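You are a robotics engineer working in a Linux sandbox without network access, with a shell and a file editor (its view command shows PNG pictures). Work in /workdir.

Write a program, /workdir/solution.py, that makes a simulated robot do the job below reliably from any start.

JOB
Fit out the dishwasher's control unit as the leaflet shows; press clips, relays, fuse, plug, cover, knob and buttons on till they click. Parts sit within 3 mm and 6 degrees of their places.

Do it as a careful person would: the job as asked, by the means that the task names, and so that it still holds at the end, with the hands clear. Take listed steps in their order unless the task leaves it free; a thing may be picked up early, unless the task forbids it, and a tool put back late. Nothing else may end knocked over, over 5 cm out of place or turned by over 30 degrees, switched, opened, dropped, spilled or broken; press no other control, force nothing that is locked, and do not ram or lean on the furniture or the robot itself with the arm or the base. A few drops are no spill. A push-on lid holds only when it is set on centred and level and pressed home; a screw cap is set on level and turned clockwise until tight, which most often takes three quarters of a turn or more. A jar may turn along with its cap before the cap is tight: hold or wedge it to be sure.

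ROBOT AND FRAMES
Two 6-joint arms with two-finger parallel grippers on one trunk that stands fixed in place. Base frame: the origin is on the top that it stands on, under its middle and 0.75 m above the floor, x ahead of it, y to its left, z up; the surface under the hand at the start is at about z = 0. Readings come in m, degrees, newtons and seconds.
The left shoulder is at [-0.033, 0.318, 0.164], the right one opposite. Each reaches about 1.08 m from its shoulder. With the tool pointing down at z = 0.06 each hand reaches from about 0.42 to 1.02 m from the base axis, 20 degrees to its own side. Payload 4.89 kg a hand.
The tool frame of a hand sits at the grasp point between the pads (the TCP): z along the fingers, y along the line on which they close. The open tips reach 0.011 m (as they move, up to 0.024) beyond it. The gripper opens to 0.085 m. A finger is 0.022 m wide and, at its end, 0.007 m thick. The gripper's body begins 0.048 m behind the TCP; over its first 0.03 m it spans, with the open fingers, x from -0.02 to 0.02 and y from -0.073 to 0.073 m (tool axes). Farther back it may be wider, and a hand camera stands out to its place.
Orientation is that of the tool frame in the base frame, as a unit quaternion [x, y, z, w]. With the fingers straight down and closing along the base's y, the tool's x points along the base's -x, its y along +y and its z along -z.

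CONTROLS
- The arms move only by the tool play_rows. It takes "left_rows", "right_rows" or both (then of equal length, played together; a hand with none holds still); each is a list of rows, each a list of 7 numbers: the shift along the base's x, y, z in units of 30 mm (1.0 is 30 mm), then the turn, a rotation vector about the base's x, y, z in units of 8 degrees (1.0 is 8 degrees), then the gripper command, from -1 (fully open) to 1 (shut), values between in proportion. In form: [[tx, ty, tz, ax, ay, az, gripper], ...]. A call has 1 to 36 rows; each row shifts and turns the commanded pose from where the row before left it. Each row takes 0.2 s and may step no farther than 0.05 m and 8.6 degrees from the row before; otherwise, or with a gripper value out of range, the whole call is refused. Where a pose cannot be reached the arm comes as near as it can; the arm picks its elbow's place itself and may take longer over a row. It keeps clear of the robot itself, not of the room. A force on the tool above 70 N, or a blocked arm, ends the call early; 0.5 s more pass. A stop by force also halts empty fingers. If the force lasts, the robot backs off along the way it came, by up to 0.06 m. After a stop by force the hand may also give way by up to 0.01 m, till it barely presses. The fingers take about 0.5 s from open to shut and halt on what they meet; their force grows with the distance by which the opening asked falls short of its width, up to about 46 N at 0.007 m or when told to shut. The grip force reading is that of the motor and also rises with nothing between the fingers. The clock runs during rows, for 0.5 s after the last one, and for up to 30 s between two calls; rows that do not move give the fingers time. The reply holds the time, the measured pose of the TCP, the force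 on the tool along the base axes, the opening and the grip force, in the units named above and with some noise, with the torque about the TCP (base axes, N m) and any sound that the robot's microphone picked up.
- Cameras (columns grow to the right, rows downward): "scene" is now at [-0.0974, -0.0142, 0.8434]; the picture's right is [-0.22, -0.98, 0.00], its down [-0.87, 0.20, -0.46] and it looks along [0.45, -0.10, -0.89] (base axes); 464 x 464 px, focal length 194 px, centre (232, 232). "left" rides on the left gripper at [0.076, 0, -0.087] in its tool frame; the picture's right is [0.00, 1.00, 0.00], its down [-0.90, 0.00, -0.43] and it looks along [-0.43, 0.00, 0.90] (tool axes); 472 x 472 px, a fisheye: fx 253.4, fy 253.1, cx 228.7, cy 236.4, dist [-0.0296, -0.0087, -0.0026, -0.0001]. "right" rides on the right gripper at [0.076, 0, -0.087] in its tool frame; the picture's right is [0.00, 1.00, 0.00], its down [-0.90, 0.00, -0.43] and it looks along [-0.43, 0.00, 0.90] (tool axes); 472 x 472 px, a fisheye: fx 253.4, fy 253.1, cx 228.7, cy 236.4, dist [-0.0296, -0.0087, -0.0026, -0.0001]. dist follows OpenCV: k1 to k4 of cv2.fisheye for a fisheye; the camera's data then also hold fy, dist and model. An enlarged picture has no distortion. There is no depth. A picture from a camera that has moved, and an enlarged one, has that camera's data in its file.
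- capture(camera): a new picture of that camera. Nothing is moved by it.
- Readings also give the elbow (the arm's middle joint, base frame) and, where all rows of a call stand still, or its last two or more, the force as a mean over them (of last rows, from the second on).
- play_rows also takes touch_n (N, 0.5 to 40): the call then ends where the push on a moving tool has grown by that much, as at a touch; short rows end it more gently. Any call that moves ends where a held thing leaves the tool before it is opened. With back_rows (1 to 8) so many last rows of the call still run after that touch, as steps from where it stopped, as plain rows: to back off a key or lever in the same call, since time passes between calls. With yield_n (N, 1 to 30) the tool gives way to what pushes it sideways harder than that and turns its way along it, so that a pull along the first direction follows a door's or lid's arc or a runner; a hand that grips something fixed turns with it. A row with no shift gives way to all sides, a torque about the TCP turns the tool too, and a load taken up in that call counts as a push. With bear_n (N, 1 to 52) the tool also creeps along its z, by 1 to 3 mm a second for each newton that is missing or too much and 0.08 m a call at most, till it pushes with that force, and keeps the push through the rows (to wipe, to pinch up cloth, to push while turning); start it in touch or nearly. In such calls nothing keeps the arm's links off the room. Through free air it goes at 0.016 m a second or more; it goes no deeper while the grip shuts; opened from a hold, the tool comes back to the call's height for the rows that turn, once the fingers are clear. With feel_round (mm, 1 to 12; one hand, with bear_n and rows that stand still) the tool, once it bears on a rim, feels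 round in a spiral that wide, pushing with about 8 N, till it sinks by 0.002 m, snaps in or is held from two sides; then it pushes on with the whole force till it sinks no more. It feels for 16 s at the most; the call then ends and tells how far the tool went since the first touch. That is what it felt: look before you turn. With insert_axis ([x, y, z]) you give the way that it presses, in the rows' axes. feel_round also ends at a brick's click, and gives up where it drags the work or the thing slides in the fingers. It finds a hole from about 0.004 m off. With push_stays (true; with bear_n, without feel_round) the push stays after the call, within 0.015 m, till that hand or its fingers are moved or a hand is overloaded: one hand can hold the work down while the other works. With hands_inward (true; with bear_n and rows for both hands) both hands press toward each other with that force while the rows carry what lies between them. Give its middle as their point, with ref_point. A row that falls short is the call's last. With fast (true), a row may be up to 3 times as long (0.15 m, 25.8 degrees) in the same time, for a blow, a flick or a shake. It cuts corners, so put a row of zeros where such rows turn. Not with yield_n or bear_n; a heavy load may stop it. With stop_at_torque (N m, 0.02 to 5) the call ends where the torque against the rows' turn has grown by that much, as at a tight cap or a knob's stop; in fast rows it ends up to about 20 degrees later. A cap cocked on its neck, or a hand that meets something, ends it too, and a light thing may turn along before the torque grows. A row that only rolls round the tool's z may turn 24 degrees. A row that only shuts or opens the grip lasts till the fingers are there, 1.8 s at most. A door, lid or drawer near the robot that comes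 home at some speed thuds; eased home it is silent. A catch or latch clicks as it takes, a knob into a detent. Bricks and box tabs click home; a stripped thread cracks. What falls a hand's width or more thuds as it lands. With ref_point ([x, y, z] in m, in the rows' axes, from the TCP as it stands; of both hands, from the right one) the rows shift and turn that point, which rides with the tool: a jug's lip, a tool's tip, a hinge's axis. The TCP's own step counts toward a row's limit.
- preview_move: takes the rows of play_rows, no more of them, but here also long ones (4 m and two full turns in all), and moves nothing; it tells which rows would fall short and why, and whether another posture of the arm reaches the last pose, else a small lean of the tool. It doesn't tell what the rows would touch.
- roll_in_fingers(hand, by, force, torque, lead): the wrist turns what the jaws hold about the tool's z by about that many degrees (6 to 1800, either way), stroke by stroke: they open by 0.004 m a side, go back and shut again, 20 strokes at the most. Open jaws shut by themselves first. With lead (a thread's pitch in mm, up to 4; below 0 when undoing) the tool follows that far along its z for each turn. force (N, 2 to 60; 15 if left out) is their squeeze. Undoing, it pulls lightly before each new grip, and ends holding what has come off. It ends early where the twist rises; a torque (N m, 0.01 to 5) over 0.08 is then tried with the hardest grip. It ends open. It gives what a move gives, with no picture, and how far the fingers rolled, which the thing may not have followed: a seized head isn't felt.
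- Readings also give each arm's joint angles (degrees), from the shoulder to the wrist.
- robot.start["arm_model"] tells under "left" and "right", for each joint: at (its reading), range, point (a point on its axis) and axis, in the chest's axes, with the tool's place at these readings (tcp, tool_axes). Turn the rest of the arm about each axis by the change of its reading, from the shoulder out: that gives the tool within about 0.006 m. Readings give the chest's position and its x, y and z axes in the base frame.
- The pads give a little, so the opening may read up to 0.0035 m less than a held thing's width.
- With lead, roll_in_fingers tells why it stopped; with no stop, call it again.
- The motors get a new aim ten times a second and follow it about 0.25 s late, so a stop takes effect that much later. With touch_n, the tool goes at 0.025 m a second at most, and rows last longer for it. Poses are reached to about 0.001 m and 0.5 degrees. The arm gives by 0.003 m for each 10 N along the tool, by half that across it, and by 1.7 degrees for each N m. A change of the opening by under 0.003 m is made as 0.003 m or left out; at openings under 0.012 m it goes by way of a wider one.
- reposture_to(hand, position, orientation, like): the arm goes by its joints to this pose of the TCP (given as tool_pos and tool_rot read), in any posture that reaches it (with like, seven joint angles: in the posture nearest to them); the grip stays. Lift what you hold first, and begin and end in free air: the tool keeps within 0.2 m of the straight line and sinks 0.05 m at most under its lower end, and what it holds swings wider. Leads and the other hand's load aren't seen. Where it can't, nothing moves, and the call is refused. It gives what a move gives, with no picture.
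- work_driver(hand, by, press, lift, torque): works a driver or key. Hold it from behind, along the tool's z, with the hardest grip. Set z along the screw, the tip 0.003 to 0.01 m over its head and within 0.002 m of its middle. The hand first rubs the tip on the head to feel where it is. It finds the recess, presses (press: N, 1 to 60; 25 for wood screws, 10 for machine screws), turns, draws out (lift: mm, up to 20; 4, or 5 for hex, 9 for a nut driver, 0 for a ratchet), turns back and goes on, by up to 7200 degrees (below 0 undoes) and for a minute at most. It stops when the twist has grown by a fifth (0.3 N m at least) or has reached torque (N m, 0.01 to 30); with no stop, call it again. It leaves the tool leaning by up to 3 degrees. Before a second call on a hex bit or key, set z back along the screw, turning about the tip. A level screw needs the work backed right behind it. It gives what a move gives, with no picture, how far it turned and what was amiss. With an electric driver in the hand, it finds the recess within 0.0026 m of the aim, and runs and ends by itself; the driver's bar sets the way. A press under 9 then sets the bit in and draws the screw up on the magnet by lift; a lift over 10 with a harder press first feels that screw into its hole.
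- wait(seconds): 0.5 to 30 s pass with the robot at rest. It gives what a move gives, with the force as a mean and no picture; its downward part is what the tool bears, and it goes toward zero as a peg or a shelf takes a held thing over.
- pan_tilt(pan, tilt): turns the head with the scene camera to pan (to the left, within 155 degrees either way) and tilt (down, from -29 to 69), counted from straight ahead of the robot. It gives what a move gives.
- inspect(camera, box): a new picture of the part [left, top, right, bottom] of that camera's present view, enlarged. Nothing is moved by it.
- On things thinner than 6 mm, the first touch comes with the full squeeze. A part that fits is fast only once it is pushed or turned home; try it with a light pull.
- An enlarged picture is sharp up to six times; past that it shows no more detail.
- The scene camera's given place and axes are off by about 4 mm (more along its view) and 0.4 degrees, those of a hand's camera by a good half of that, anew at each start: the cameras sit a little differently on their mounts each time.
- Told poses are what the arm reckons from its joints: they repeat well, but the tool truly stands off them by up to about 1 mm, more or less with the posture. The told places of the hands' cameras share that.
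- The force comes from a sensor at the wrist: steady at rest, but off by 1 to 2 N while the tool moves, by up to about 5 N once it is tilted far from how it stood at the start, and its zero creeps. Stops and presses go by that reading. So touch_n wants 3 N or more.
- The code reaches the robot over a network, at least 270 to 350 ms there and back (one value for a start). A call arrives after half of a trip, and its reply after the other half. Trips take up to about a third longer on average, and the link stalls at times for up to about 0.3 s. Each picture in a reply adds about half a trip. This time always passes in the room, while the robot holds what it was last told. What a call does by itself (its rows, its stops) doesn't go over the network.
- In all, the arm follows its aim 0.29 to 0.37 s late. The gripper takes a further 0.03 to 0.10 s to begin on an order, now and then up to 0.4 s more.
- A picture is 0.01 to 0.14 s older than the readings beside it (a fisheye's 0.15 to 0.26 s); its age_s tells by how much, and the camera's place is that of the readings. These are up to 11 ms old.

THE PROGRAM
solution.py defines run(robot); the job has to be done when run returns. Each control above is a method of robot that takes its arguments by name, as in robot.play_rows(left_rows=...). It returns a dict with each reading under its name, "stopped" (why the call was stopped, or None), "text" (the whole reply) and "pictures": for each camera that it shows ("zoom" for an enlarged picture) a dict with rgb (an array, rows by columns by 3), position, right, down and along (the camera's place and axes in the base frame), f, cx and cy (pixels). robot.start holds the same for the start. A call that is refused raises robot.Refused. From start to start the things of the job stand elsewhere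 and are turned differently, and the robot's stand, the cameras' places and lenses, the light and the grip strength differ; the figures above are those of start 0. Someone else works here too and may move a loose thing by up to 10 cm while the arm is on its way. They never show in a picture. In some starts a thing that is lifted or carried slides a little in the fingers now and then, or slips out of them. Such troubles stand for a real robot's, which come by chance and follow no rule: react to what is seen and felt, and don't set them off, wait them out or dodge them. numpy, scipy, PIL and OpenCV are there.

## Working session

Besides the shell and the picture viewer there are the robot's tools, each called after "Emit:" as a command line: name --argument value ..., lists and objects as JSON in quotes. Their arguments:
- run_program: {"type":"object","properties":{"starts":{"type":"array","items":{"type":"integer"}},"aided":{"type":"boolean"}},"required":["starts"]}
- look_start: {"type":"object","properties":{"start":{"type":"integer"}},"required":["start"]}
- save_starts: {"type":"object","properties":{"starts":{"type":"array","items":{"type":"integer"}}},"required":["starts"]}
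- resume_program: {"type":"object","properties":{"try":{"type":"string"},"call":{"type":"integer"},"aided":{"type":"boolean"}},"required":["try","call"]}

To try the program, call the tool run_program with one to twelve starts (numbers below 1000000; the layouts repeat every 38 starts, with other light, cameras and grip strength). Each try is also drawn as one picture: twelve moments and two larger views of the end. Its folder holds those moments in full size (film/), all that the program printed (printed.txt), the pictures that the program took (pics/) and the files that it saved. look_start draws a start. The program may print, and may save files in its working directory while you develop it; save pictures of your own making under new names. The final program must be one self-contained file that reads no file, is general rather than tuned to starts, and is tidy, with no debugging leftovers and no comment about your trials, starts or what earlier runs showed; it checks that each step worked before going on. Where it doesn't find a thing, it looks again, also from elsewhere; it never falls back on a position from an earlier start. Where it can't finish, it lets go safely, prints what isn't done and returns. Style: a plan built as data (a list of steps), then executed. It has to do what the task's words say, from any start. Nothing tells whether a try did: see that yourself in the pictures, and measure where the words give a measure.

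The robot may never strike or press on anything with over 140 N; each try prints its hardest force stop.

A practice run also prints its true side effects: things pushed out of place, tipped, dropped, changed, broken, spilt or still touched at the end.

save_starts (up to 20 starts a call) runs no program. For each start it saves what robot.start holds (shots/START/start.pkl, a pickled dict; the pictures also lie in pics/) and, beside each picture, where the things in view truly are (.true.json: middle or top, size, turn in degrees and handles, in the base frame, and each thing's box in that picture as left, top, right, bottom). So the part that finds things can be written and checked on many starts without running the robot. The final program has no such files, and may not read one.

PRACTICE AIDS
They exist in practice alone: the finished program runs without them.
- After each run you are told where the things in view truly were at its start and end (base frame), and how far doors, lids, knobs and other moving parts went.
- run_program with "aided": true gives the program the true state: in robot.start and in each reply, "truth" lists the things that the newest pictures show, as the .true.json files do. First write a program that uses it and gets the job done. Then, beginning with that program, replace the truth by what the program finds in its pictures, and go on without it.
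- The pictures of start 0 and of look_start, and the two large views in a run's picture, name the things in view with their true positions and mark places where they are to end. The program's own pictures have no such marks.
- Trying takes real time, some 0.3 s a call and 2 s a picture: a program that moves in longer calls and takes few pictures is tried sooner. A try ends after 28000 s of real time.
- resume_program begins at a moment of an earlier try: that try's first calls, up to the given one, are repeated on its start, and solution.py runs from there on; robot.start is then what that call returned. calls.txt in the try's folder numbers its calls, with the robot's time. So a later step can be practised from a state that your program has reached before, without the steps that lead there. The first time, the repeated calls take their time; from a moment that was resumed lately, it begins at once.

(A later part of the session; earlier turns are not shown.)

Emit:
run_program --starts '[1,3,13,27,8,20,15,32]' --aided true

```text
start 1: the program ran to its end; ended at 1156 s after 645 calls; force stops 1, the hardest at 70 N; side effects: none; picture: runs/025_start1/film.png
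truly, at the start (base frame, m): control housing middle [0.231, -0.015, 0.026], turned 171.0 degrees; circuit card middle [0.162, 0.168, 0.035], turned 98.0 degrees; white clip middle [0.429, -0.279, 0.007], turned 84.0 degrees; white clip middle [0.377, -0.293, 0.016], turned -141.0 degrees; blue relay middle [0.381, 0.272, 0.018], turned -23.0 degrees; blue relay middle [0.476, 0.169, 0.009], turned -76.0 degrees; orange relay middle [0.42, 0.14, 0.02], turned 148.0 degrees; fuse middle [0.488, 0.098, 0.007], turned 14.0 degrees; coding plug middle [0.381, -0.027, 0.023], turned -90.0 degrees; control cover middle [0.264, -0.274, 0.036], turned -90.0 degrees; program knob middle [0.381, -0.109, 0.019], turned -90.0 degrees; green button middle [0.381, -0.179, 0.017], turned -90.0 degrees; red button middle [0.438, -0.162, 0.008], turned 56.0 degrees; teal napkin middle [0.419, -0.506, 0.019], its own corners [[0.491, -0.514, 0.002], [0.465, -0.587, 0.001], [0.424, -0.536, 0.049], [0.442, -0.422, 0.001]], 26% lying open; control unit leaflet middle [0.572, -0.144, 0.133], turned -88.0 degrees; control unit parts board middle [0.306, -0.029, 0.009], turned -90.0 degrees
truly, at the end (base frame, m): control housing middle [0.264, -0.041, 0.028], turned -90.0 degrees; circuit card middle [0.264, -0.058, 0.051], turned -90.0 degrees; white clip middle [0.307, -0.132, 0.034], turned -72.0 degrees; white clip middle [0.22, 0.017, 0.034], turned -145.0 degrees; blue relay middle [0.296, 0.0, 0.041], turned -90.0 degrees; blue relay middle [0.296, -0.038, 0.041], turned -90.0 degrees; orange relay middle [0.295, -0.08, 0.043], turned 91.0 degrees; fuse middle [0.256, 0.0, 0.04], turned 90.0 degrees; coding plug middle [0.267, -0.118, 0.039], turned -91.0 degrees; control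 cover middle [0.264, -0.041, 0.056], turned -90.0 degrees; program knob middle [0.226, -0.028, 0.078], turned -90.0 degrees; green button middle [0.225, -0.076, 0.075], turned -88.0 degrees; red button middle [0.225, -0.11, 0.075], turned 54.0 degrees; teal napkin middle [0.419, -0.506, 0.019], its own corners [[0.491, -0.514, 0.002], [0.465, -0.587, 0.001], [0.424, -0.536, 0.049], [0.442, -0.422, 0.001]], 26% lying open; green shorts middle [0.502, 0.479, 0.031], its own corners (two of the hem, then the upper outer ends) [[0.543, 0.525, 0.001], [0.436, 0.505, 0.001], [0.424, 0.494, 0.034], [0.499, 0.584, 0.002]], the middle of its top edge [0.422, 0.444, 0.057], 22% lying open
309 second blue relay: the left hand was stopped: stopped in row 5 (left hand): the force on the tool passed its limit at 70 N (the readings are from after the stop); the commanded pose is now the measured one
END red button True cpu78 rss 310

start 3: the program ran to its end; ended at 1223 s after 708 calls; force stops 1, the hardest at 70 N; side effects: none; picture: runs/025_start3/film.png
truly, at the start (base frame, m): control housing middle [0.197, -0.094, 0.025], turned 173.0 degrees; circuit card middle [0.21, 0.123, 0.042], turned 133.0 degrees; white clip middle [0.412, -0.394, 0.016], turned -19.0 degrees; white clip middle [0.367, -0.406, 0.016], turned 96.0 degrees; blue relay middle [0.378, 0.164, 0.019], turned 172.0 degrees; blue relay middle [0.453, 0.071, 0.009], turned 42.0 degrees; orange relay middle [0.454, -0.122, 0.011], turned -83.0 degrees; fuse middle [0.343, -0.232, 0.016], turned 79.0 degrees; coding plug middle [0.385, -0.128, 0.023], turned -90.0 degrees; control cover middle [0.268, -0.375, 0.036], turned -90.0 degrees; program knob middle [0.385, -0.21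, 0.019], turned -90.0 degrees; green button middle [0.385, -0.28, 0.017], turned -90.0 degrees; red button middle [0.454, -0.247, 0.008], turned 6.0 degrees; control unit leaflet middle [0.618, -0.131, 0.133], turned -89.0 degrees; teal napkin middle [0.419, -0.606, 0.019], its own corners [[0.491, -0.614, 0.002], [0.465, -0.687, 0.001], [0.424, -0.636, 0.049], [0.442, -0.522, 0.001]], 26% lying open; control unit parts board middle [0.31, -0.13, 0.009], turned -90.0 degrees
truly, at the end (base frame, m): control housing middle [0.268, -0.12, 0.028], turned -90.0 degrees; circuit card middle [0.267, -0.137, 0.051], turned -90.0 degrees; white clip middle [0.312, -0.211, 0.034], turned -15.0 degrees; white clip middle [0.224, -0.062, 0.034], turned 97.0 degrees; blue relay middle [0.3, -0.078, 0.042], turned -90.0 degrees; blue relay middle [0.299, -0.116, 0.041], turned -90.0 degrees; orange relay middle [0.299, -0.159, 0.043], turned -90.0 degrees; fuse middle [0.26, -0.078, 0.04], turned -90.0 degrees; coding plug middle [0.271, -0.197, 0.039], turned -90.0 degrees; control cover middle [0.268, -0.12, 0.056], turned -90.0 degrees; program knob middle [0.23, -0.107, 0.078], turned -90.0 degrees; green button middle [0.229, -0.155, 0.075], turned -86.0 degrees; red button middle [0.229, -0.189, 0.075], turned 8.0 degrees; teal napkin middle [0.419, -0.606, 0.019], its own corners [[0.491, -0.614, 0.002], [0.465, -0.687, 0.001], [0.424, -0.636, 0.049], [0.442, -0.522, 0.001]], 26% lying open; green shorts middle [0.502, 0.379, 0.031], its own corners (two of the hem, then the upper outer ends) [[0.543, 0.425, 0.001], [0.436, 0.405, 0.001], [0.424, 0.394, 0.034], [0.499, 0.484, 0.002]], the middle of its top edge [0.422, 0.344, 0.057], 22% lying open
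275 first blue relay: the first blue relay does not stand right on its seat
446 fuse: the right hand was stopped: stopped in row 5 (right hand): the force on the tool passed its limit at 70 N (the readings are from after the stop); the commanded pose is now the measured one
499 plug: the plug slipped out
629 knob: the knob is not where it was
END red button True cpu94 rss 313

start 13: the program ran to its end; ended at 1265 s after 700 calls; force stops 0; side effects: none; picture: runs/025_start13/film.png
truly, at the start (base frame, m): control housing middle [0.213, -0.082, 0.027], turned 137.0 degrees; circuit card middle [0.221, 0.19, 0.041], turned 2.0 degrees; white clip middle [0.395, -0.403, 0.016], turned 131.0 degrees; white clip middle [0.361, -0.41, 0.016], turned 42.0 degrees; blue relay middle [0.412, 0.178, 0.018], turned 162.0 degrees; blue relay middle [0.446, 0.047, 0.009], turned 38.0 degrees; orange relay middle [0.44, -0.159, 0.015], turned 123.0 degrees; fuse middle [0.449, -0.21, 0.007], turned 70.0 degrees; coding plug middle [0.385, -0.128, 0.023], turned -90.0 degrees; control cover middle [0.268, -0.375, 0.036], turned -90.0 degrees; program knob middle [0.385, -0.21, 0.019], turned -90.0 degrees; green button middle [0.385, -0.28, 0.017], turned -90.0 degrees; red button middle [0.454, -0.289, 0.008], turned 165.0 degrees; control unit leaflet middle [0.586, -0.176, 0.133], turned -88.0 degrees; teal napkin middle [0.42, -0.605, 0.019], its own corners [[0.491, -0.613, 0.002], [0.465, -0.687, 0.001], [0.424, -0.636, 0.049], [0.442, -0.522, 0.001]], 26% lying open; control unit parts board middle [0.31, -0.13, 0.009], turned -90.0 degrees
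truly, at the end (base frame, m): control housing middle [0.268, -0.12, 0.028], turned -90.0 degrees; circuit card middle [0.268, -0.138, 0.051], turned -90.0 degrees; white clip middle [0.312, -0.211, 0.034], turned 135.0 degrees; white clip middle [0.224, -0.063, 0.034], turned 46.0 degrees; blue relay middle [0.3, -0.118, 0.041], turned 90.0 degrees; blue relay middle [0.3, -0.08, 0.041], turned 90.0 degrees; orange relay middle [0.3, -0.16, 0.043], turned -90.0 degrees; fuse middle [0.26, -0.08, 0.04], turned -90.0 degrees; coding plug middle [0.272, -0.198, 0.039], turned -90.0 degrees; control cover middle [0.268, -0.12, 0.056], turned -90.0 degrees; program knob middle [0.23, -0.108, 0.078], turned -90.0 degrees; green button middle [0.23, -0.156, 0.075], turned -90.0 degrees; red button middle [0.23, -0.19, 0.075], turned -138.0 degrees; teal napkin middle [0.42, -0.605, 0.019], its own corners [[0.491, -0.613, 0.002], [0.465, -0.687, 0.001], [0.424, -0.636, 0.049], [0.442, -0.522, 0.001]], 26% lying open; green shorts middle [0.502, 0.379, 0.031], its own corners (two of the hem, then the upper outer ends) [[0.542, 0.425, 0.001], [0.436, 0.406, 0.001], [0.424, 0.394, 0.034], [0.499, 0.484, 0.002]], the middle of its top edge [0.422, 0.344, 0.057], 22% lying open
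352 orange relay: the fingers did not get hold of the orange relay
END red button True cpu93 rss 309

start 27: the program ran to its end; ended at 1105 s after 621 calls; force stops 0; side effects: none; picture: runs/025_start27/film.png
truly, at the start (base frame, m): control housing middle [0.195, -0.101, 0.026], turned -49.0 degrees; circuit card middle [0.2, 0.145, 0.041], turned 24.0 degrees; white clip middle [0.452, -0.409, 0.007], turned -63.0 degrees; white clip middle [0.395, -0.441, 0.016], turned 69.0 degrees; blue relay middle [0.424, 0.173, 0.018], turned -143.0 degrees; blue relay middle [0.352, -0.089, 0.018], turned -83.0 degrees; orange relay middle [0.461, -0.113, 0.011], turned 25.0 degrees; fuse middle [0.462, -0.016, 0.007], turned -81.0 degrees; coding plug middle [0.385, -0.128, 0.023], turned -90.0 degrees; control cover middle [0.268, -0.375, 0.036], turned -90.0 degrees; program knob middle [0.385, -0.21, 0.019], turned -90.0 degrees; green button middle [0.385, -0.28, 0.017], turned -90.0 degrees; red button middle [0.482, -0.187, 0.008], turned -83.0 degrees; control unit leaflet middle [0.618, -0.114, 0.133], turned -89.0 degrees; teal napkin middle [0.419, -0.606, 0.019], its own corners [[0.491, -0.614, 0.002], [0.465, -0.687, 0.001], [0.424, -0.636, 0.049], [0.442, -0.522, 0.001]], 26% lying open; control unit parts board middle [0.31, -0.13, 0.009], turned -90.0 degrees
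truly, at the end (base frame, m): control housing middle [0.268, -0.119, 0.028], turned -90.0 degrees; circuit card middle [0.268, -0.136, 0.051], turned -90.0 degrees; white clip middle [0.312, -0.21, 0.034], turned -170.0 degrees; white clip middle [0.224, -0.063, 0.034], turned 67.0 degrees; blue relay middle [0.3, -0.116, 0.041], turned -90.0 degrees; blue relay middle [0.3, -0.079, 0.041], turned -90.0 degrees; orange relay middle [0.3, -0.158, 0.043], turned -90.0 degrees; fuse middle [0.26, -0.078, 0.04], turned -90.0 degrees; coding plug middle [0.272, -0.196, 0.039], turned -90.0 degrees; control cover middle [0.268, -0.119, 0.056], turned -90.0 degrees; program knob middle [0.23, -0.107, 0.078], turned -91.0 degrees; green button middle [0.23, -0.155, 0.075], turned -86.0 degrees; red button middle [0.23, -0.189, 0.075], turned -79.0 degrees; teal napkin middle [0.419, -0.606, 0.019], its own corners [[0.491, -0.614, 0.002], [0.465, -0.687, 0.001], [0.424, -0.636, 0.049], [0.442, -0.522, 0.001]], 26% lying open; green shorts middle [0.502, 0.379, 0.031], its own corners (two of the hem, then the upper outer ends) [[0.543, 0.425, 0.001], [0.436, 0.405, 0.001], [0.424, 0.394, 0.034], [0.499, 0.484, 0.002]], the middle of its top edge [0.422, 0.344, 0.057], 22% lying open
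END red button True cpu77 rss 292

start 8: the program ran to its end; ended at 1327 s after 690 calls; force stops 0; side effects: none; picture: runs/025_start8/film.png
truly, at the start (base frame, m): control housing middle [0.191, -0.121, 0.026], turned 130.0 degrees; circuit card middle [0.24, 0.119, 0.044], turned -123.0 degrees; white clip middle [0.435, -0.395, 0.007], turned 91.0 degrees; white clip middle [0.4, -0.431, 0.016], turned -177.0 degrees; blue relay middle [0.424, 0.119, 0.018], turned -55.0 degrees; blue relay middle [0.473, -0.084, 0.009], turned -60.0 degrees; orange relay middle [0.468, 0.044, 0.011], turned 126.0 degrees; fuse middle [0.46, -0.007, 0.007], turned -89.0 degrees; coding plug middle [0.385, -0.128, 0.023], turned -90.0 degrees; control cover middle [0.268, -0.375, 0.036], turned -90.0 degrees; program knob middle [0.385, -0.21, 0.019], turned -90.0 degrees; green button middle [0.385, -0.28, 0.017], turned -90.0 degrees; red button middle [0.462, -0.214, 0.008], turned 28.0 degrees; control unit leaflet middle [0.605, -0.131, 0.133], turned -89.0 degrees; teal napkin middle [0.419, -0.606, 0.019], its own corners [[0.491, -0.614, 0.002], [0.465, -0.687, 0.001], [0.424, -0.636, 0.049], [0.442, -0.522, 0.001]], 26% lying open; control unit parts board middle [0.31, -0.13, 0.009], turned -90.0 degrees
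truly, at the end (base frame, m): control housing middle [0.269, -0.13, 0.028], turned -90.0 degrees; circuit card middle [0.268, -0.147, 0.051], turned -90.0 degrees; white clip middle [0.313, -0.221, 0.034], turned -44.0 degrees; white clip middle [0.225, -0.073, 0.034], turned 178.0 degrees; blue relay middle [0.301, -0.127, 0.042], turned -90.0 degrees; blue relay middle [0.301, -0.09, 0.042], turned -90.0 degrees; orange relay middle [0.3, -0.17, 0.043], turned 91.0 degrees; fuse middle [0.261, -0.09, 0.04], turned -90.0 degrees; coding plug middle [0.272, -0.207, 0.039], turned -91.0 degrees; control cover middle [0.269, -0.13, 0.056], turned -90.0 degrees; program knob middle [0.231, -0.117, 0.078], turned -89.0 degrees; green button middle [0.23, -0.165, 0.075], turned -89.0 degrees; red button middle [0.23, -0.199, 0.075], turned 29.0 degrees; teal napkin middle [0.419, -0.606, 0.019], its own corners [[0.491, -0.614, 0.002], [0.465, -0.687, 0.001], [0.424, -0.636, 0.049], [0.442, -0.522, 0.001]], 26% lying open; green shorts middle [0.502, 0.379, 0.031], its own corners (two of the hem, then the upper outer ends) [[0.543, 0.425, 0.001], [0.436, 0.405, 0.001], [0.424, 0.394, 0.034], [0.499, 0.484, 0.002]], the middle of its top edge [0.422, 0.344, 0.057], 22% lying open
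314 second blue relay: the second blue relay is not where it was
366 orange relay: the orange relay is not where it was
555 cover: the cover slipped out
END red button True cpu96 rss 313

start 20: the program ran to its end; ended at 688 s after 362 calls; force stops 0; side effects: none; picture: runs/025_start20/film.png
truly, at the start (base frame, m): control housing middle [0.268, -0.12, 0.028], turned -90.0 degrees; circuit card middle [0.27, 0.11, 0.044], turned -90.0 degrees; white clip middle [0.435, -0.425, 0.007], turned 45.0 degrees; white clip middle [0.398, -0.393, 0.016], turned -160.0 degrees; blue relay middle [0.372, 0.187, 0.018], turned -69.0 degrees; blue relay middle [0.463, -0.01, 0.009], turned -38.0 degrees; orange relay middle [0.449, 0.034, 0.011], turned 126.0 degrees; fuse middle [0.425, -0.064, 0.016], turned 172.0 degrees; coding plug middle [0.385, -0.128, 0.023], turned -90.0 degrees; control cover middle [0.268, -0.375, 0.036], turned -90.0 degrees; program knob middle [0.385, -0.21, 0.019], turned -90.0 degrees; green button middle [0.385, -0.28, 0.017], turned -90.0 degrees; red button middle [0.439, -0.138, 0.009], turned -91.0 degrees; control unit leaflet middle [0.61, -0.141, 0.133], turned -91.0 degrees; teal napkin middle [0.419, -0.606, 0.019], its own corners [[0.491, -0.614, 0.002], [0.465, -0.687, 0.001], [0.424, -0.636, 0.049], [0.442, -0.522, 0.001]], 26% lying open; control unit parts board middle [0.31, -0.13, 0.009], turned -90.0 degrees
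truly, at the end (base frame, m): control housing middle [0.268, -0.12, 0.028], turned -90.0 degrees; circuit card middle [0.269, -0.137, 0.051], turned -90.0 degrees; white clip middle [0.312, -0.211, 0.034], turned 44.0 degrees; white clip middle [0.224, -0.063, 0.034], turned -159.0 degrees; blue relay middle [0.372, 0.187, 0.018], turned -69.0 degrees; blue relay middle [0.301, -0.076, 0.046], turned -90.0 degrees; orange relay middle [0.449, 0.034, 0.011], turned 126.0 degrees; fuse middle [0.425, -0.064, 0.016], turned 172.0 degrees; coding plug middle [0.385, -0.128, 0.023], turned -90.0 degrees; control cover middle [0.268, -0.375, 0.036], turned -90.0 degrees; program knob middle [0.385, -0.21, 0.019], turned -90.0 degrees; green button middle [0.385, -0.28, 0.017], turned -90.0 degrees; red button middle [0.439, -0.138, 0.009], turned -91.0 degrees; teal napkin middle [0.419, -0.606, 0.019], its own corners [[0.491, -0.614, 0.002], [0.465, -0.687, 0.001], [0.424, -0.636, 0.049], [0.442, -0.522, 0.001]], 26% lying open; green shorts middle [0.502, 0.379, 0.031], its own corners (two of the hem, then the upper outer ends) [[0.543, 0.425, 0.001], [0.436, 0.405, 0.001], [0.424, 0.394, 0.034], [0.499, 0.484, 0.002]], the middle of its top edge [0.422, 0.344, 0.057], 22% lying open
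152 second clip: the second clip does not find its way into its seat
251 first blue relay: the fingers did not meet the first blue relay where it was seen
288 first blue relay: the fingers did not meet the first blue relay where it was seen
325 first blue relay: the fingers did not meet the first blue relay where it was seen
359 first blue relay: the fingers did not meet the first blue relay where it was seen
END first blue relay False cpu59 rss 292

start 15: the program ran to its end; ended at 1296 s after 719 calls; force stops 0; side effects: none; picture: runs/025_start15/film.png
truly, at the start (base frame, m): control housing middle [0.204, -0.168, 0.026], turned -6.0 degrees; circuit card middle [0.205, 0.165, 0.041], turned -112.0 degrees; white clip middle [0.387, -0.422, 0.016], turned 92.0 degrees; white clip middle [0.434, -0.421, 0.007], turned -92.0 degrees; blue relay middle [0.345, 0.105, 0.018], turned 75.0 degrees; blue relay middle [0.424, -0.144, 0.018], turned 155.0 degrees; orange relay middle [0.476, -0.298, 0.011], turned 74.0 degrees; fuse middle [0.466, -0.129, 0.007], turned 34.0 degrees; coding plug middle [0.385, -0.128, 0.023], turned -90.0 degrees; control cover middle [0.268, -0.375, 0.036], turned -90.0 degrees; program knob middle [0.385, -0.21, 0.019], turned -90.0 degrees; green button middle [0.385, -0.28, 0.017], turned -90.0 degrees; red button middle [0.448, -0.225, 0.008], turned 87.0 degrees; control unit leaflet middle [0.602, -0.121, 0.133], turned -91.0 degrees; teal napkin middle [0.419, -0.606, 0.019], its own corners [[0.491, -0.614, 0.002], [0.465, -0.687, 0.001], [0.424, -0.636, 0.049], [0.442, -0.522, 0.001]], 26% lying open; control unit parts board middle [0.31, -0.13, 0.009], turned -90.0 degrees
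truly, at the end (base frame, m): control housing middle [0.27, -0.119, 0.028], turned -90.0 degrees; circuit card middle [0.27, -0.136, 0.051], turned -90.0 degrees; white clip middle [0.227, -0.062, 0.034], turned 96.0 degrees; white clip middle [0.314, -0.21, 0.034], turned 51.0 degrees; blue relay middle [0.303, -0.077, 0.041], turned 90.0 degrees; blue relay middle [0.302, -0.116, 0.042], turned -91.0 degrees; orange relay middle [0.302, -0.158, 0.043], turned -91.0 degrees; fuse middle [0.263, -0.078, 0.04], turned -90.0 degrees; coding plug middle [0.274, -0.196, 0.039], turned -91.0 degrees; control cover middle [0.27, -0.119, 0.056], turned -90.0 degrees; program knob middle [0.232, -0.105, 0.078], turned -83.0 degrees; green button middle [0.232, -0.153, 0.075], turned -89.0 degrees; red button middle [0.232, -0.187, 0.076], turned 75.0 degrees; teal napkin middle [0.419, -0.606, 0.019], its own corners [[0.491, -0.614, 0.002], [0.465, -0.687, 0.001], [0.424, -0.636, 0.049], [0.442, -0.522, 0.001]], 26% lying open; green shorts middle [0.502, 0.379, 0.031], its own corners (two of the hem, then the upper outer ends) [[0.543, 0.425, 0.001], [0.436, 0.405, 0.001], [0.424, 0.394, 0.034], [0.499, 0.484, 0.002]], the middle of its top edge [0.422, 0.344, 0.057], 22% lying open
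121 card: the housing is not where it was
154 card: the housing is not where it was
641 knob: the knob is not where it was
END red button True cpu89 rss 302

start 32: the program ran to its end; ended at 1225 s after 695 calls; force stops 1, the hardest at 84 N; side effects: none; picture: runs/025_start32/film.png
truly, at the start (base frame, m): control housing middle [0.199, -0.11, 0.025], turned 157.0 degrees; circuit card middle [0.206, 0.144, 0.042], turned 36.0 degrees; white clip middle [0.449, -0.446, 0.007], turned -144.0 degrees; white clip middle [0.42, -0.358, 0.016], turned -29.0 degrees; blue relay middle [0.421, 0.136, 0.018], turned -72.0 degrees; blue relay middle [0.473, -0.209, 0.009], turned 132.0 degrees; orange relay middle [0.474, -0.083, 0.011], turned 115.0 degrees; fuse middle [0.476, -0.028, 0.007], turned -92.0 degrees; coding plug middle [0.385, -0.128, 0.023], turned -90.0 degrees; control cover middle [0.268, -0.375, 0.036], turned -90.0 degrees; program knob middle [0.385, -0.21, 0.019], turned -90.0 degrees; green button middle [0.385, -0.28, 0.017], turned -90.0 degrees; red button middle [0.467, -0.266, 0.008], turned -109.0 degrees; control unit leaflet middle [0.612, -0.125, 0.133], turned -91.0 degrees; control unit parts board middle [0.31, -0.13, 0.009], turned -90.0 degrees; teal napkin middle [0.42, -0.605, 0.019], its own corners [[0.491, -0.613, 0.002], [0.465, -0.687, 0.001], [0.424, -0.636, 0.049], [0.442, -0.522, 0.001]], 26% lying open
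truly, at the end (base frame, m): control housing middle [0.269, -0.118, 0.028], turned -90.0 degrees; circuit card middle [0.268, -0.136, 0.051], turned -90.0 degrees; white clip middle [0.312, -0.21, 0.034], turned 46.0 degrees; white clip middle [0.225, -0.061, 0.034], turned -32.0 degrees; blue relay middle [0.301, -0.078, 0.041], turned -90.0 degrees; blue relay middle [0.3, -0.115, 0.042], turned -90.0 degrees; orange relay middle [0.3, -0.158, 0.043], turned -90.0 degrees; fuse middle [0.261, -0.077, 0.04], turned -90.0 degrees; coding plug middle [0.272, -0.196, 0.039], turned -91.0 degrees; control cover middle [0.269, -0.118, 0.056], turned -91.0 degrees; program knob middle [0.231, -0.105, 0.079], turned -89.0 degrees; green button middle [0.23, -0.154, 0.075], turned -88.0 degrees; red button middle [0.23, -0.188, 0.075], turned -107.0 degrees; teal napkin middle [0.42, -0.605, 0.019], its own corners [[0.491, -0.613, 0.002], [0.465, -0.687, 0.001], [0.424, -0.636, 0.049], [0.442, -0.522, 0.001]], 26% lying open; green shorts middle [0.502, 0.379, 0.031], its own corners (two of the hem, then the upper outer ends) [[0.542, 0.425, 0.001], [0.436, 0.406, 0.001], [0.424, 0.394, 0.034], [0.499, 0.484, 0.002]], the middle of its top edge [0.422, 0.344, 0.057], 22% lying open
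294 first blue relay: the right hand was stopped: stopped in row 4 (right hand): the force on the tool passed its limit at 84 N (the readings are from after the stop); the commanded pose is now the measured one
END red button True cpu89 rss 310
```

```bash
cd /workdir && ls && wc -l src/*.py
```

```text
build.py
dev
mont.py
pics
runs
shots
solution.py
src
start0
truth.pkl
truth_all.py
v
   81 src/a_head.py
  215 src/b_solids.py
  115 src/c_shapes.py
  156 src/d_vision.py
  183 src/e_search.py
  123 src/f_arm.py
  115 src/g_scene.py
  147 src/h_hand.py
  223 src/i_finder.py
  227 src/j_planner.py
  298 src/k_job.py
 1883 total
```

```bash
cd /workdir && cat src/k_job.py
```

```text
# --------------------------------------------------------------------- job

def all_shapes():
    blue, clip = Block((28, 17, 28), (22, 10), 'blue'), Cap(15, 14, 'white')
    return {'board': board_shape(), 'leaflet': leaflet_shape(), 'housing': housing_shape(), 'card': card_shape(),
            'cover': cover_shape(), 'first clip': clip, 'second clip': clip,
            'first blue relay': blue, 'second blue relay': blue,
            'orange relay': Block((28, 21, 31), (18, 14), 'orange'), 'fuse': Block((24, 13, 25), (19, 7), 'yellow'),
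            'plug': Block((16, 20, 24), (10, 14), 'purple'), 'knob': Cap(32, 20, 'grey'),
            'green button': Cap(18, 15, 'green'), 'red button': Cap(18, 15, 'red')}


class Step(NamedTuple):
    """An action of the Fitter brings a part to its seat on a base. It may be let go so far above the seat."""
    action: str
    part: str
    base: str
    seat: np.ndarray
    loose: float = 0.0


def seat_at(x, y, z):
    return shift(x * MM, y * MM, z * MM)


PLAN = [
    Step('place', 'housing', 'board', HOUSING_ON_BOARD),
    Step('lay_in', 'card', 'housing', CARD_IN_HOUSING, 11.5 * MM),
    Step('click_on', 'first clip', 'card', seat_at(*PINS[0], 3.2), 7.5 * MM),
    Step('click_on', 'second clip', 'card', seat_at(*PINS[2], 3.2), 7.5 * MM),
    *[Step('click_on', name, 'card', seat_at(*socket[0], 3.6), 9 * MM) for name, socket in SOCKETS.items()],
    Step('click_on', 'cover', 'housing', COVER_ON_HOUSING, 9 * MM),
    *[Step('click_on', name, 'cover', seat_at(x + 17, y, 39), 7.5 * MM) for name, (x, y) in SHAFTS.items()],
]
ATTEMPTS = 8


class Fitter:
    """Carries out the steps; each action returns whether its step is done."""

    def __init__(self, robot):
        self.scene = Scene(all_shapes())
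        self.hands = right, left = [Hand(robot, side, self.scene) for side in ('right', 'left')]
        right.partner, left.partner = left, right
        self.finder, self.planner = Finder(self.scene, self.hands), Planner(self.scene, self.hands)
        self.presses = Counter()

    def carry_out(self, step):
        for _ in range(ATTEMPTS):
            try:
                if getattr(self, step.action)(step):
                    return True
            except Trouble as trouble:
                print(f'{step.part}: {trouble}')
                self.recover()
        return False

    def place(self, step):
        """Sets the housing level on the board, near its place, with room about it."""
        housing = self.scene[step.part]
        self.finder.locate(housing)
        place = self.seat(step)
        distance, angle = apart(housing.frame, place)
        if distance < 0.035 and angle < 4 and lean(housing.frame[:3, 2]) < 1.2:
            return True
        others = self.scene.standing(but=[housing, self.scene.board])

        def in_the_way(thing):
            return thing.shape.tumbles and thing.local is not None and room_for(housing.shape, place, [thing]) < 0.02

        for part in filter(in_the_way, others):
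            self.finder.locate(part)
            if in_the_way(part):
                self.stage(part)
        others = self.scene.standing(but=[housing, self.scene.board])
        targets = [place @ shift(x, y) for x in (0, 0.01, 0.02, -0.015) for y in (0, -0.012)]
        rooms = [room_for(housing.shape, target, others) for target in targets]
        move = self.planner.direct(housing, [(target, 100 * max(0, 0.03 - room) + 20 * apart(target, place)[0])
                                             for target, room in zip(targets, rooms) if room > 5 * MM])
        if move is None:
            raise Trouble('no hand can move the housing')
        self.pick(move)
        self.put_down(move)
        return False

    def lay_in(self, step):
        """Lays a part in its seat."""
        self.look_at(step)
        if not self.sits(step):
            self.insert(step)
        return self.check(step)

    def click_on(self, step):
        """Sets a part on its seat and presses it home. If that was in vain before, it is set on anew."""
        part = self.scene[step.part]
        self.look_at(step)
        if not self.sits(step, step.loose) or self.presses[part] % 2 and not (part.clicked or self.sits(step)):
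            self.insert(step)
        if not (part.clicked and self.sits(step)):
            self.press_on(step)
        return (part.clicked or self.presses[part] > 2) and self.check(step)

    def top_of_unit(self):
        """The large part of the unit that lies open to view."""
        housing = self.scene['housing']
        return next(self.scene[name] for name in ('cover', 'card', 'housing') if self.scene[name].root is housing)

    def look_at(self, step):
        part = self.scene[step.part]
        while not (self.top_of_unit().examined and part.examined):
            self.finder.locate(self.top_of_unit())
            self.finder.locate(part)

    def seat(self, step):
        return self.scene[step.base].frame @ step.seat

    def sits(self, step, proud=0.0):
        """Whether a part was last seen or felt at its seat, or at most so much above it.

        Once it has clicked, more is put down to the errors of seeing.
        """
        part = self.scene[step.part]
        offset = inv(self.seat(step)) @ part.frame
        above, slack = shift(z=np.clip(offset[2, 3], 0, proud)), 1.7 if part.clicked else 1.0
        if part.shape.tumbles:
            return part.shape.alike(offset, above, 2.7 * MM * slack, 5 * slack + proud / (2 * MM))
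        return (abs(offset[2, 3] - above[2, 3]) < 2.7 * MM * slack and lean(offset[:3, 2]) < slack + proud / (3 * MM)
                and part.shape.alike(offset, above, 0.008, 4))

    def check(self, step):
        """Looks whether a part sits; from then on it belongs to the unit."""
        part, top = self.scene[step.part], self.top_of_unit()
        self.finder.locate(part)
        if not self.sits(step):
            top.examined = part.examined = False
            return False
        seen = part.frame
        part.carrier, part.local = self.scene[step.base], step.seat
        if not part.shape.tumbles:
            part.seen_at(seen)
        return True

    def stage(self, part):
        """Sets a small part down on a free spot, upright if it can."""
        self.finder.locate(part)
        self.look_around(part)
        move = self.planner.staging(part)
        if move is None:
            raise Trouble(f'no hand can take the {part.name}')
        self.pick(move)
        self.put_down(move)

    def look_around(self, part):
        """Looks closely at the loose small parts next to a part."""
        for other in self.scene.standing(but=[part]):
            near = other.shape.tumbles and np.linalg.norm(other.middle - part.middle) < 0.055
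            if near and other.carrier is None and not other.examined and not self.finder.examine(other):
                other.local = None

    def targets(self, step):
        """The poses in which a part may come to its seat, with costs: rather as it was laid out than turned."""
        part, seat = self.scene[step.part], self.seat(step)
        laid_out = heading((inv(self.scene.board.frame) @ part.frame)[:3, 0])
        if not part.shape.tumbles:
            return [(seat, 0)]
        if not part.shape.is_round:
            return [(seat @ turn('z', 180 * round(laid_out / 180) + angle), angle / 60) for angle in (0, 180)]
        return [(seat @ turn('z', laid_out + angle) @ shift(z=short * MM), short / 9 + (angle != 0) + abs(angle) / 400)
                for angle in range(-150, 181, 30) for short in (0, 4.5)]

    def fetch(self, step):
        """Takes a part, after setting it upright if need be, so that it can go to its seat."""
        part = self.scene[step.part]
        for _ in range(6):
            self.look_at(step)
            self.look_around(part)
            move = self.planner.direct(part, self.targets(step))
            if move is not None:
                self.pick(move)
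                return move
            if not part.shape.tumbles:
                break
            self.stage(part)
        raise Trouble(f'no hand can bring the {part.name} to its seat')

    def pick(self, move):
        hand, thing = move.hand, move.thing
        hand.opening = move.opening
        hand.travel(shift(z=HOVER) @ thing.frame @ move.grip.pose)
        self.finder.confirm(thing, hand.view(*self.in_sight(hand, thing)))
        thing.examined = False
        if hand.lower(thing.frame @ move.grip.pose) > 2.5 * MM:
            raise Trouble(f'the fingers met something on their way to the {thing.name}')
        hand.take(thing, move.grip)

    @staticmethod
    def in_sight(hand, thing):
        """The ball about as much of a thing as the camera sees from close by."""
        if thing.shape.tumbles:
            return thing.middle, thing.shape.radius + 0.015
        point = thing.middle + hand.tool[:3, 0] * 0.05
        return point, 0.5 * np.linalg.norm(point - apply(hand.tool, CAMERA_ON_TOOL[:3, 3]))

    def bring_over(self, hand, target):
        """Carries the load over a target, sees whether it has slid in the fingers and allows for that."""
        load = hand.load
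        hand.travel(shift(z=HOVER) @ target @ inv(load.local))
        self.finder.follow_load(hand, hand.view(*self.in_sight(hand, load), of_load=True))

    def put_down(self, move):
        hand = move.hand
        self.bring_over(hand, move.target)
        if hand.lower(move.target @ inv(move.thing.local), beyond=4 * MM, force=4 + hand.weight) > 8 * MM:
            self.finder.survey(OUTLOOKS[0])
            raise Trouble('something is in the way')
        hand.let_go(move.grip.width + 14 * MM)

    def insert(self, step):
        """Fetches a part and sets it into its seat, as far as it goes with a light push."""
        move = self.fetch(step)
        hand, part, top = move.hand, move.thing, self.top_of_unit()
        turned = pose(rot=(inv(self.seat(step)) @ move.target)[:3, :3])
        self.bring_over(hand, move.target)
        if part.shape.tumbles:
            self.finder.confirm(top, hand.view(move.target[:3, 3], 0.06))
        elif step.action == 'lay_in':
            self.finder.confirm(top, hand.view(top.middle + hand.tool[:3, 0] * 0.07, 0.08))
        goal, hand.clicked = self.seat(step) @ turned @ inv(part.local), False
        if 2.5 * MM < hand.lower(goal, beyond=2 * MM, force=5 + hand.weight) < step.loose + 6 * MM:
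            hand.bear(9)
        if hand.tool[2, 3] - goal[2, 3] > step.loose:
            top.examined = False
            raise Trouble(f'the {part.name} does not find its way into its seat')
        hand.let_go(move.grip.width + RELEASE)
        part.clicked = hand.clicked

    def press_on(self, step):
        """Presses a part with the tips of the shut fingers, if it stands right; feels and sees where it ends."""
        part, top = self.scene[step.part], self.top_of_unit()
        if not part.shape.tumbles:
            self.finder.locate(part)
        hand, poke = self.planner.poke(part)
        hand.opening = 0.0
        hand.travel(shift(z=HOVER) @ part.frame @ poke)
        if part.shape.tumbles:
            self.finder.confirm(part, hand.view(*self.in_sight(hand, part)))
        part.examined = top.examined = False
        if not self.sits(step, step.loose):
            raise Trouble(f'the {part.name} does not stand right on its seat')
        tool, hand.clicked = pose((part.frame @ poke)[:3, 3], hand.tool[:3, :3]), False
        if abs(hand.lower(tool, beyond=5 * MM)) > 4 * MM:
            raise Trouble(f'the fingers did not meet the {part.name} where it was seen')
        self.presses[part] += 1
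        hand.press()
        part.clicked = part.clicked or hand.clicked
        part.seen_at(shift(z=hand.tool[2, 3] - tool[2, 3]) @ part.frame)
        hand.rise()
        if part.shape.tumbles:
            view = hand.view(part.middle, 0.06)
            for thing in (top, part):
                self.finder.confirm(thing, view)
                thing.examined = True

    def recover(self):
        """Lifts the hands clear, and puts what they hold back where it was taken."""
        for hand in self.hands:
            if hand.room_on_way(hand.tool) < 0.01:
                hand.play(straight(hand.tool, shift(z=HOVER) @ hand.tool, 0.01))
            if hand.load is not None:
                try:
                    hand.travel(shift(z=HOVER) @ hand.taken_at)
                    hand.lower(hand.taken_at, beyond=3 * MM, force=4 + hand.weight)
                    hand.let_go(hand.width + 8 * MM)
                except Trouble as trouble:
                    print(trouble)

    def withdraw(self):
        """Takes both hands clear of the work."""
        for hand in self.hands:
            try:
                hand.make_way()
            except Trouble as trouble:
                print(trouble)


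def run(robot):
    fitter, remaining = Fitter(robot), list(PLAN)
    try:
        fitter.finder.begin()
        while remaining and fitter.carry_out(remaining[0]):
            remaining.pop(0)
    except (Trouble, robot.Refused) as trouble:
        print(trouble)
        fitter.recover()
    fitter.withdraw()
    print('not done: ' + ', '.join(step.part for step in remaining) if remaining else 'the control unit is fitted out')
```

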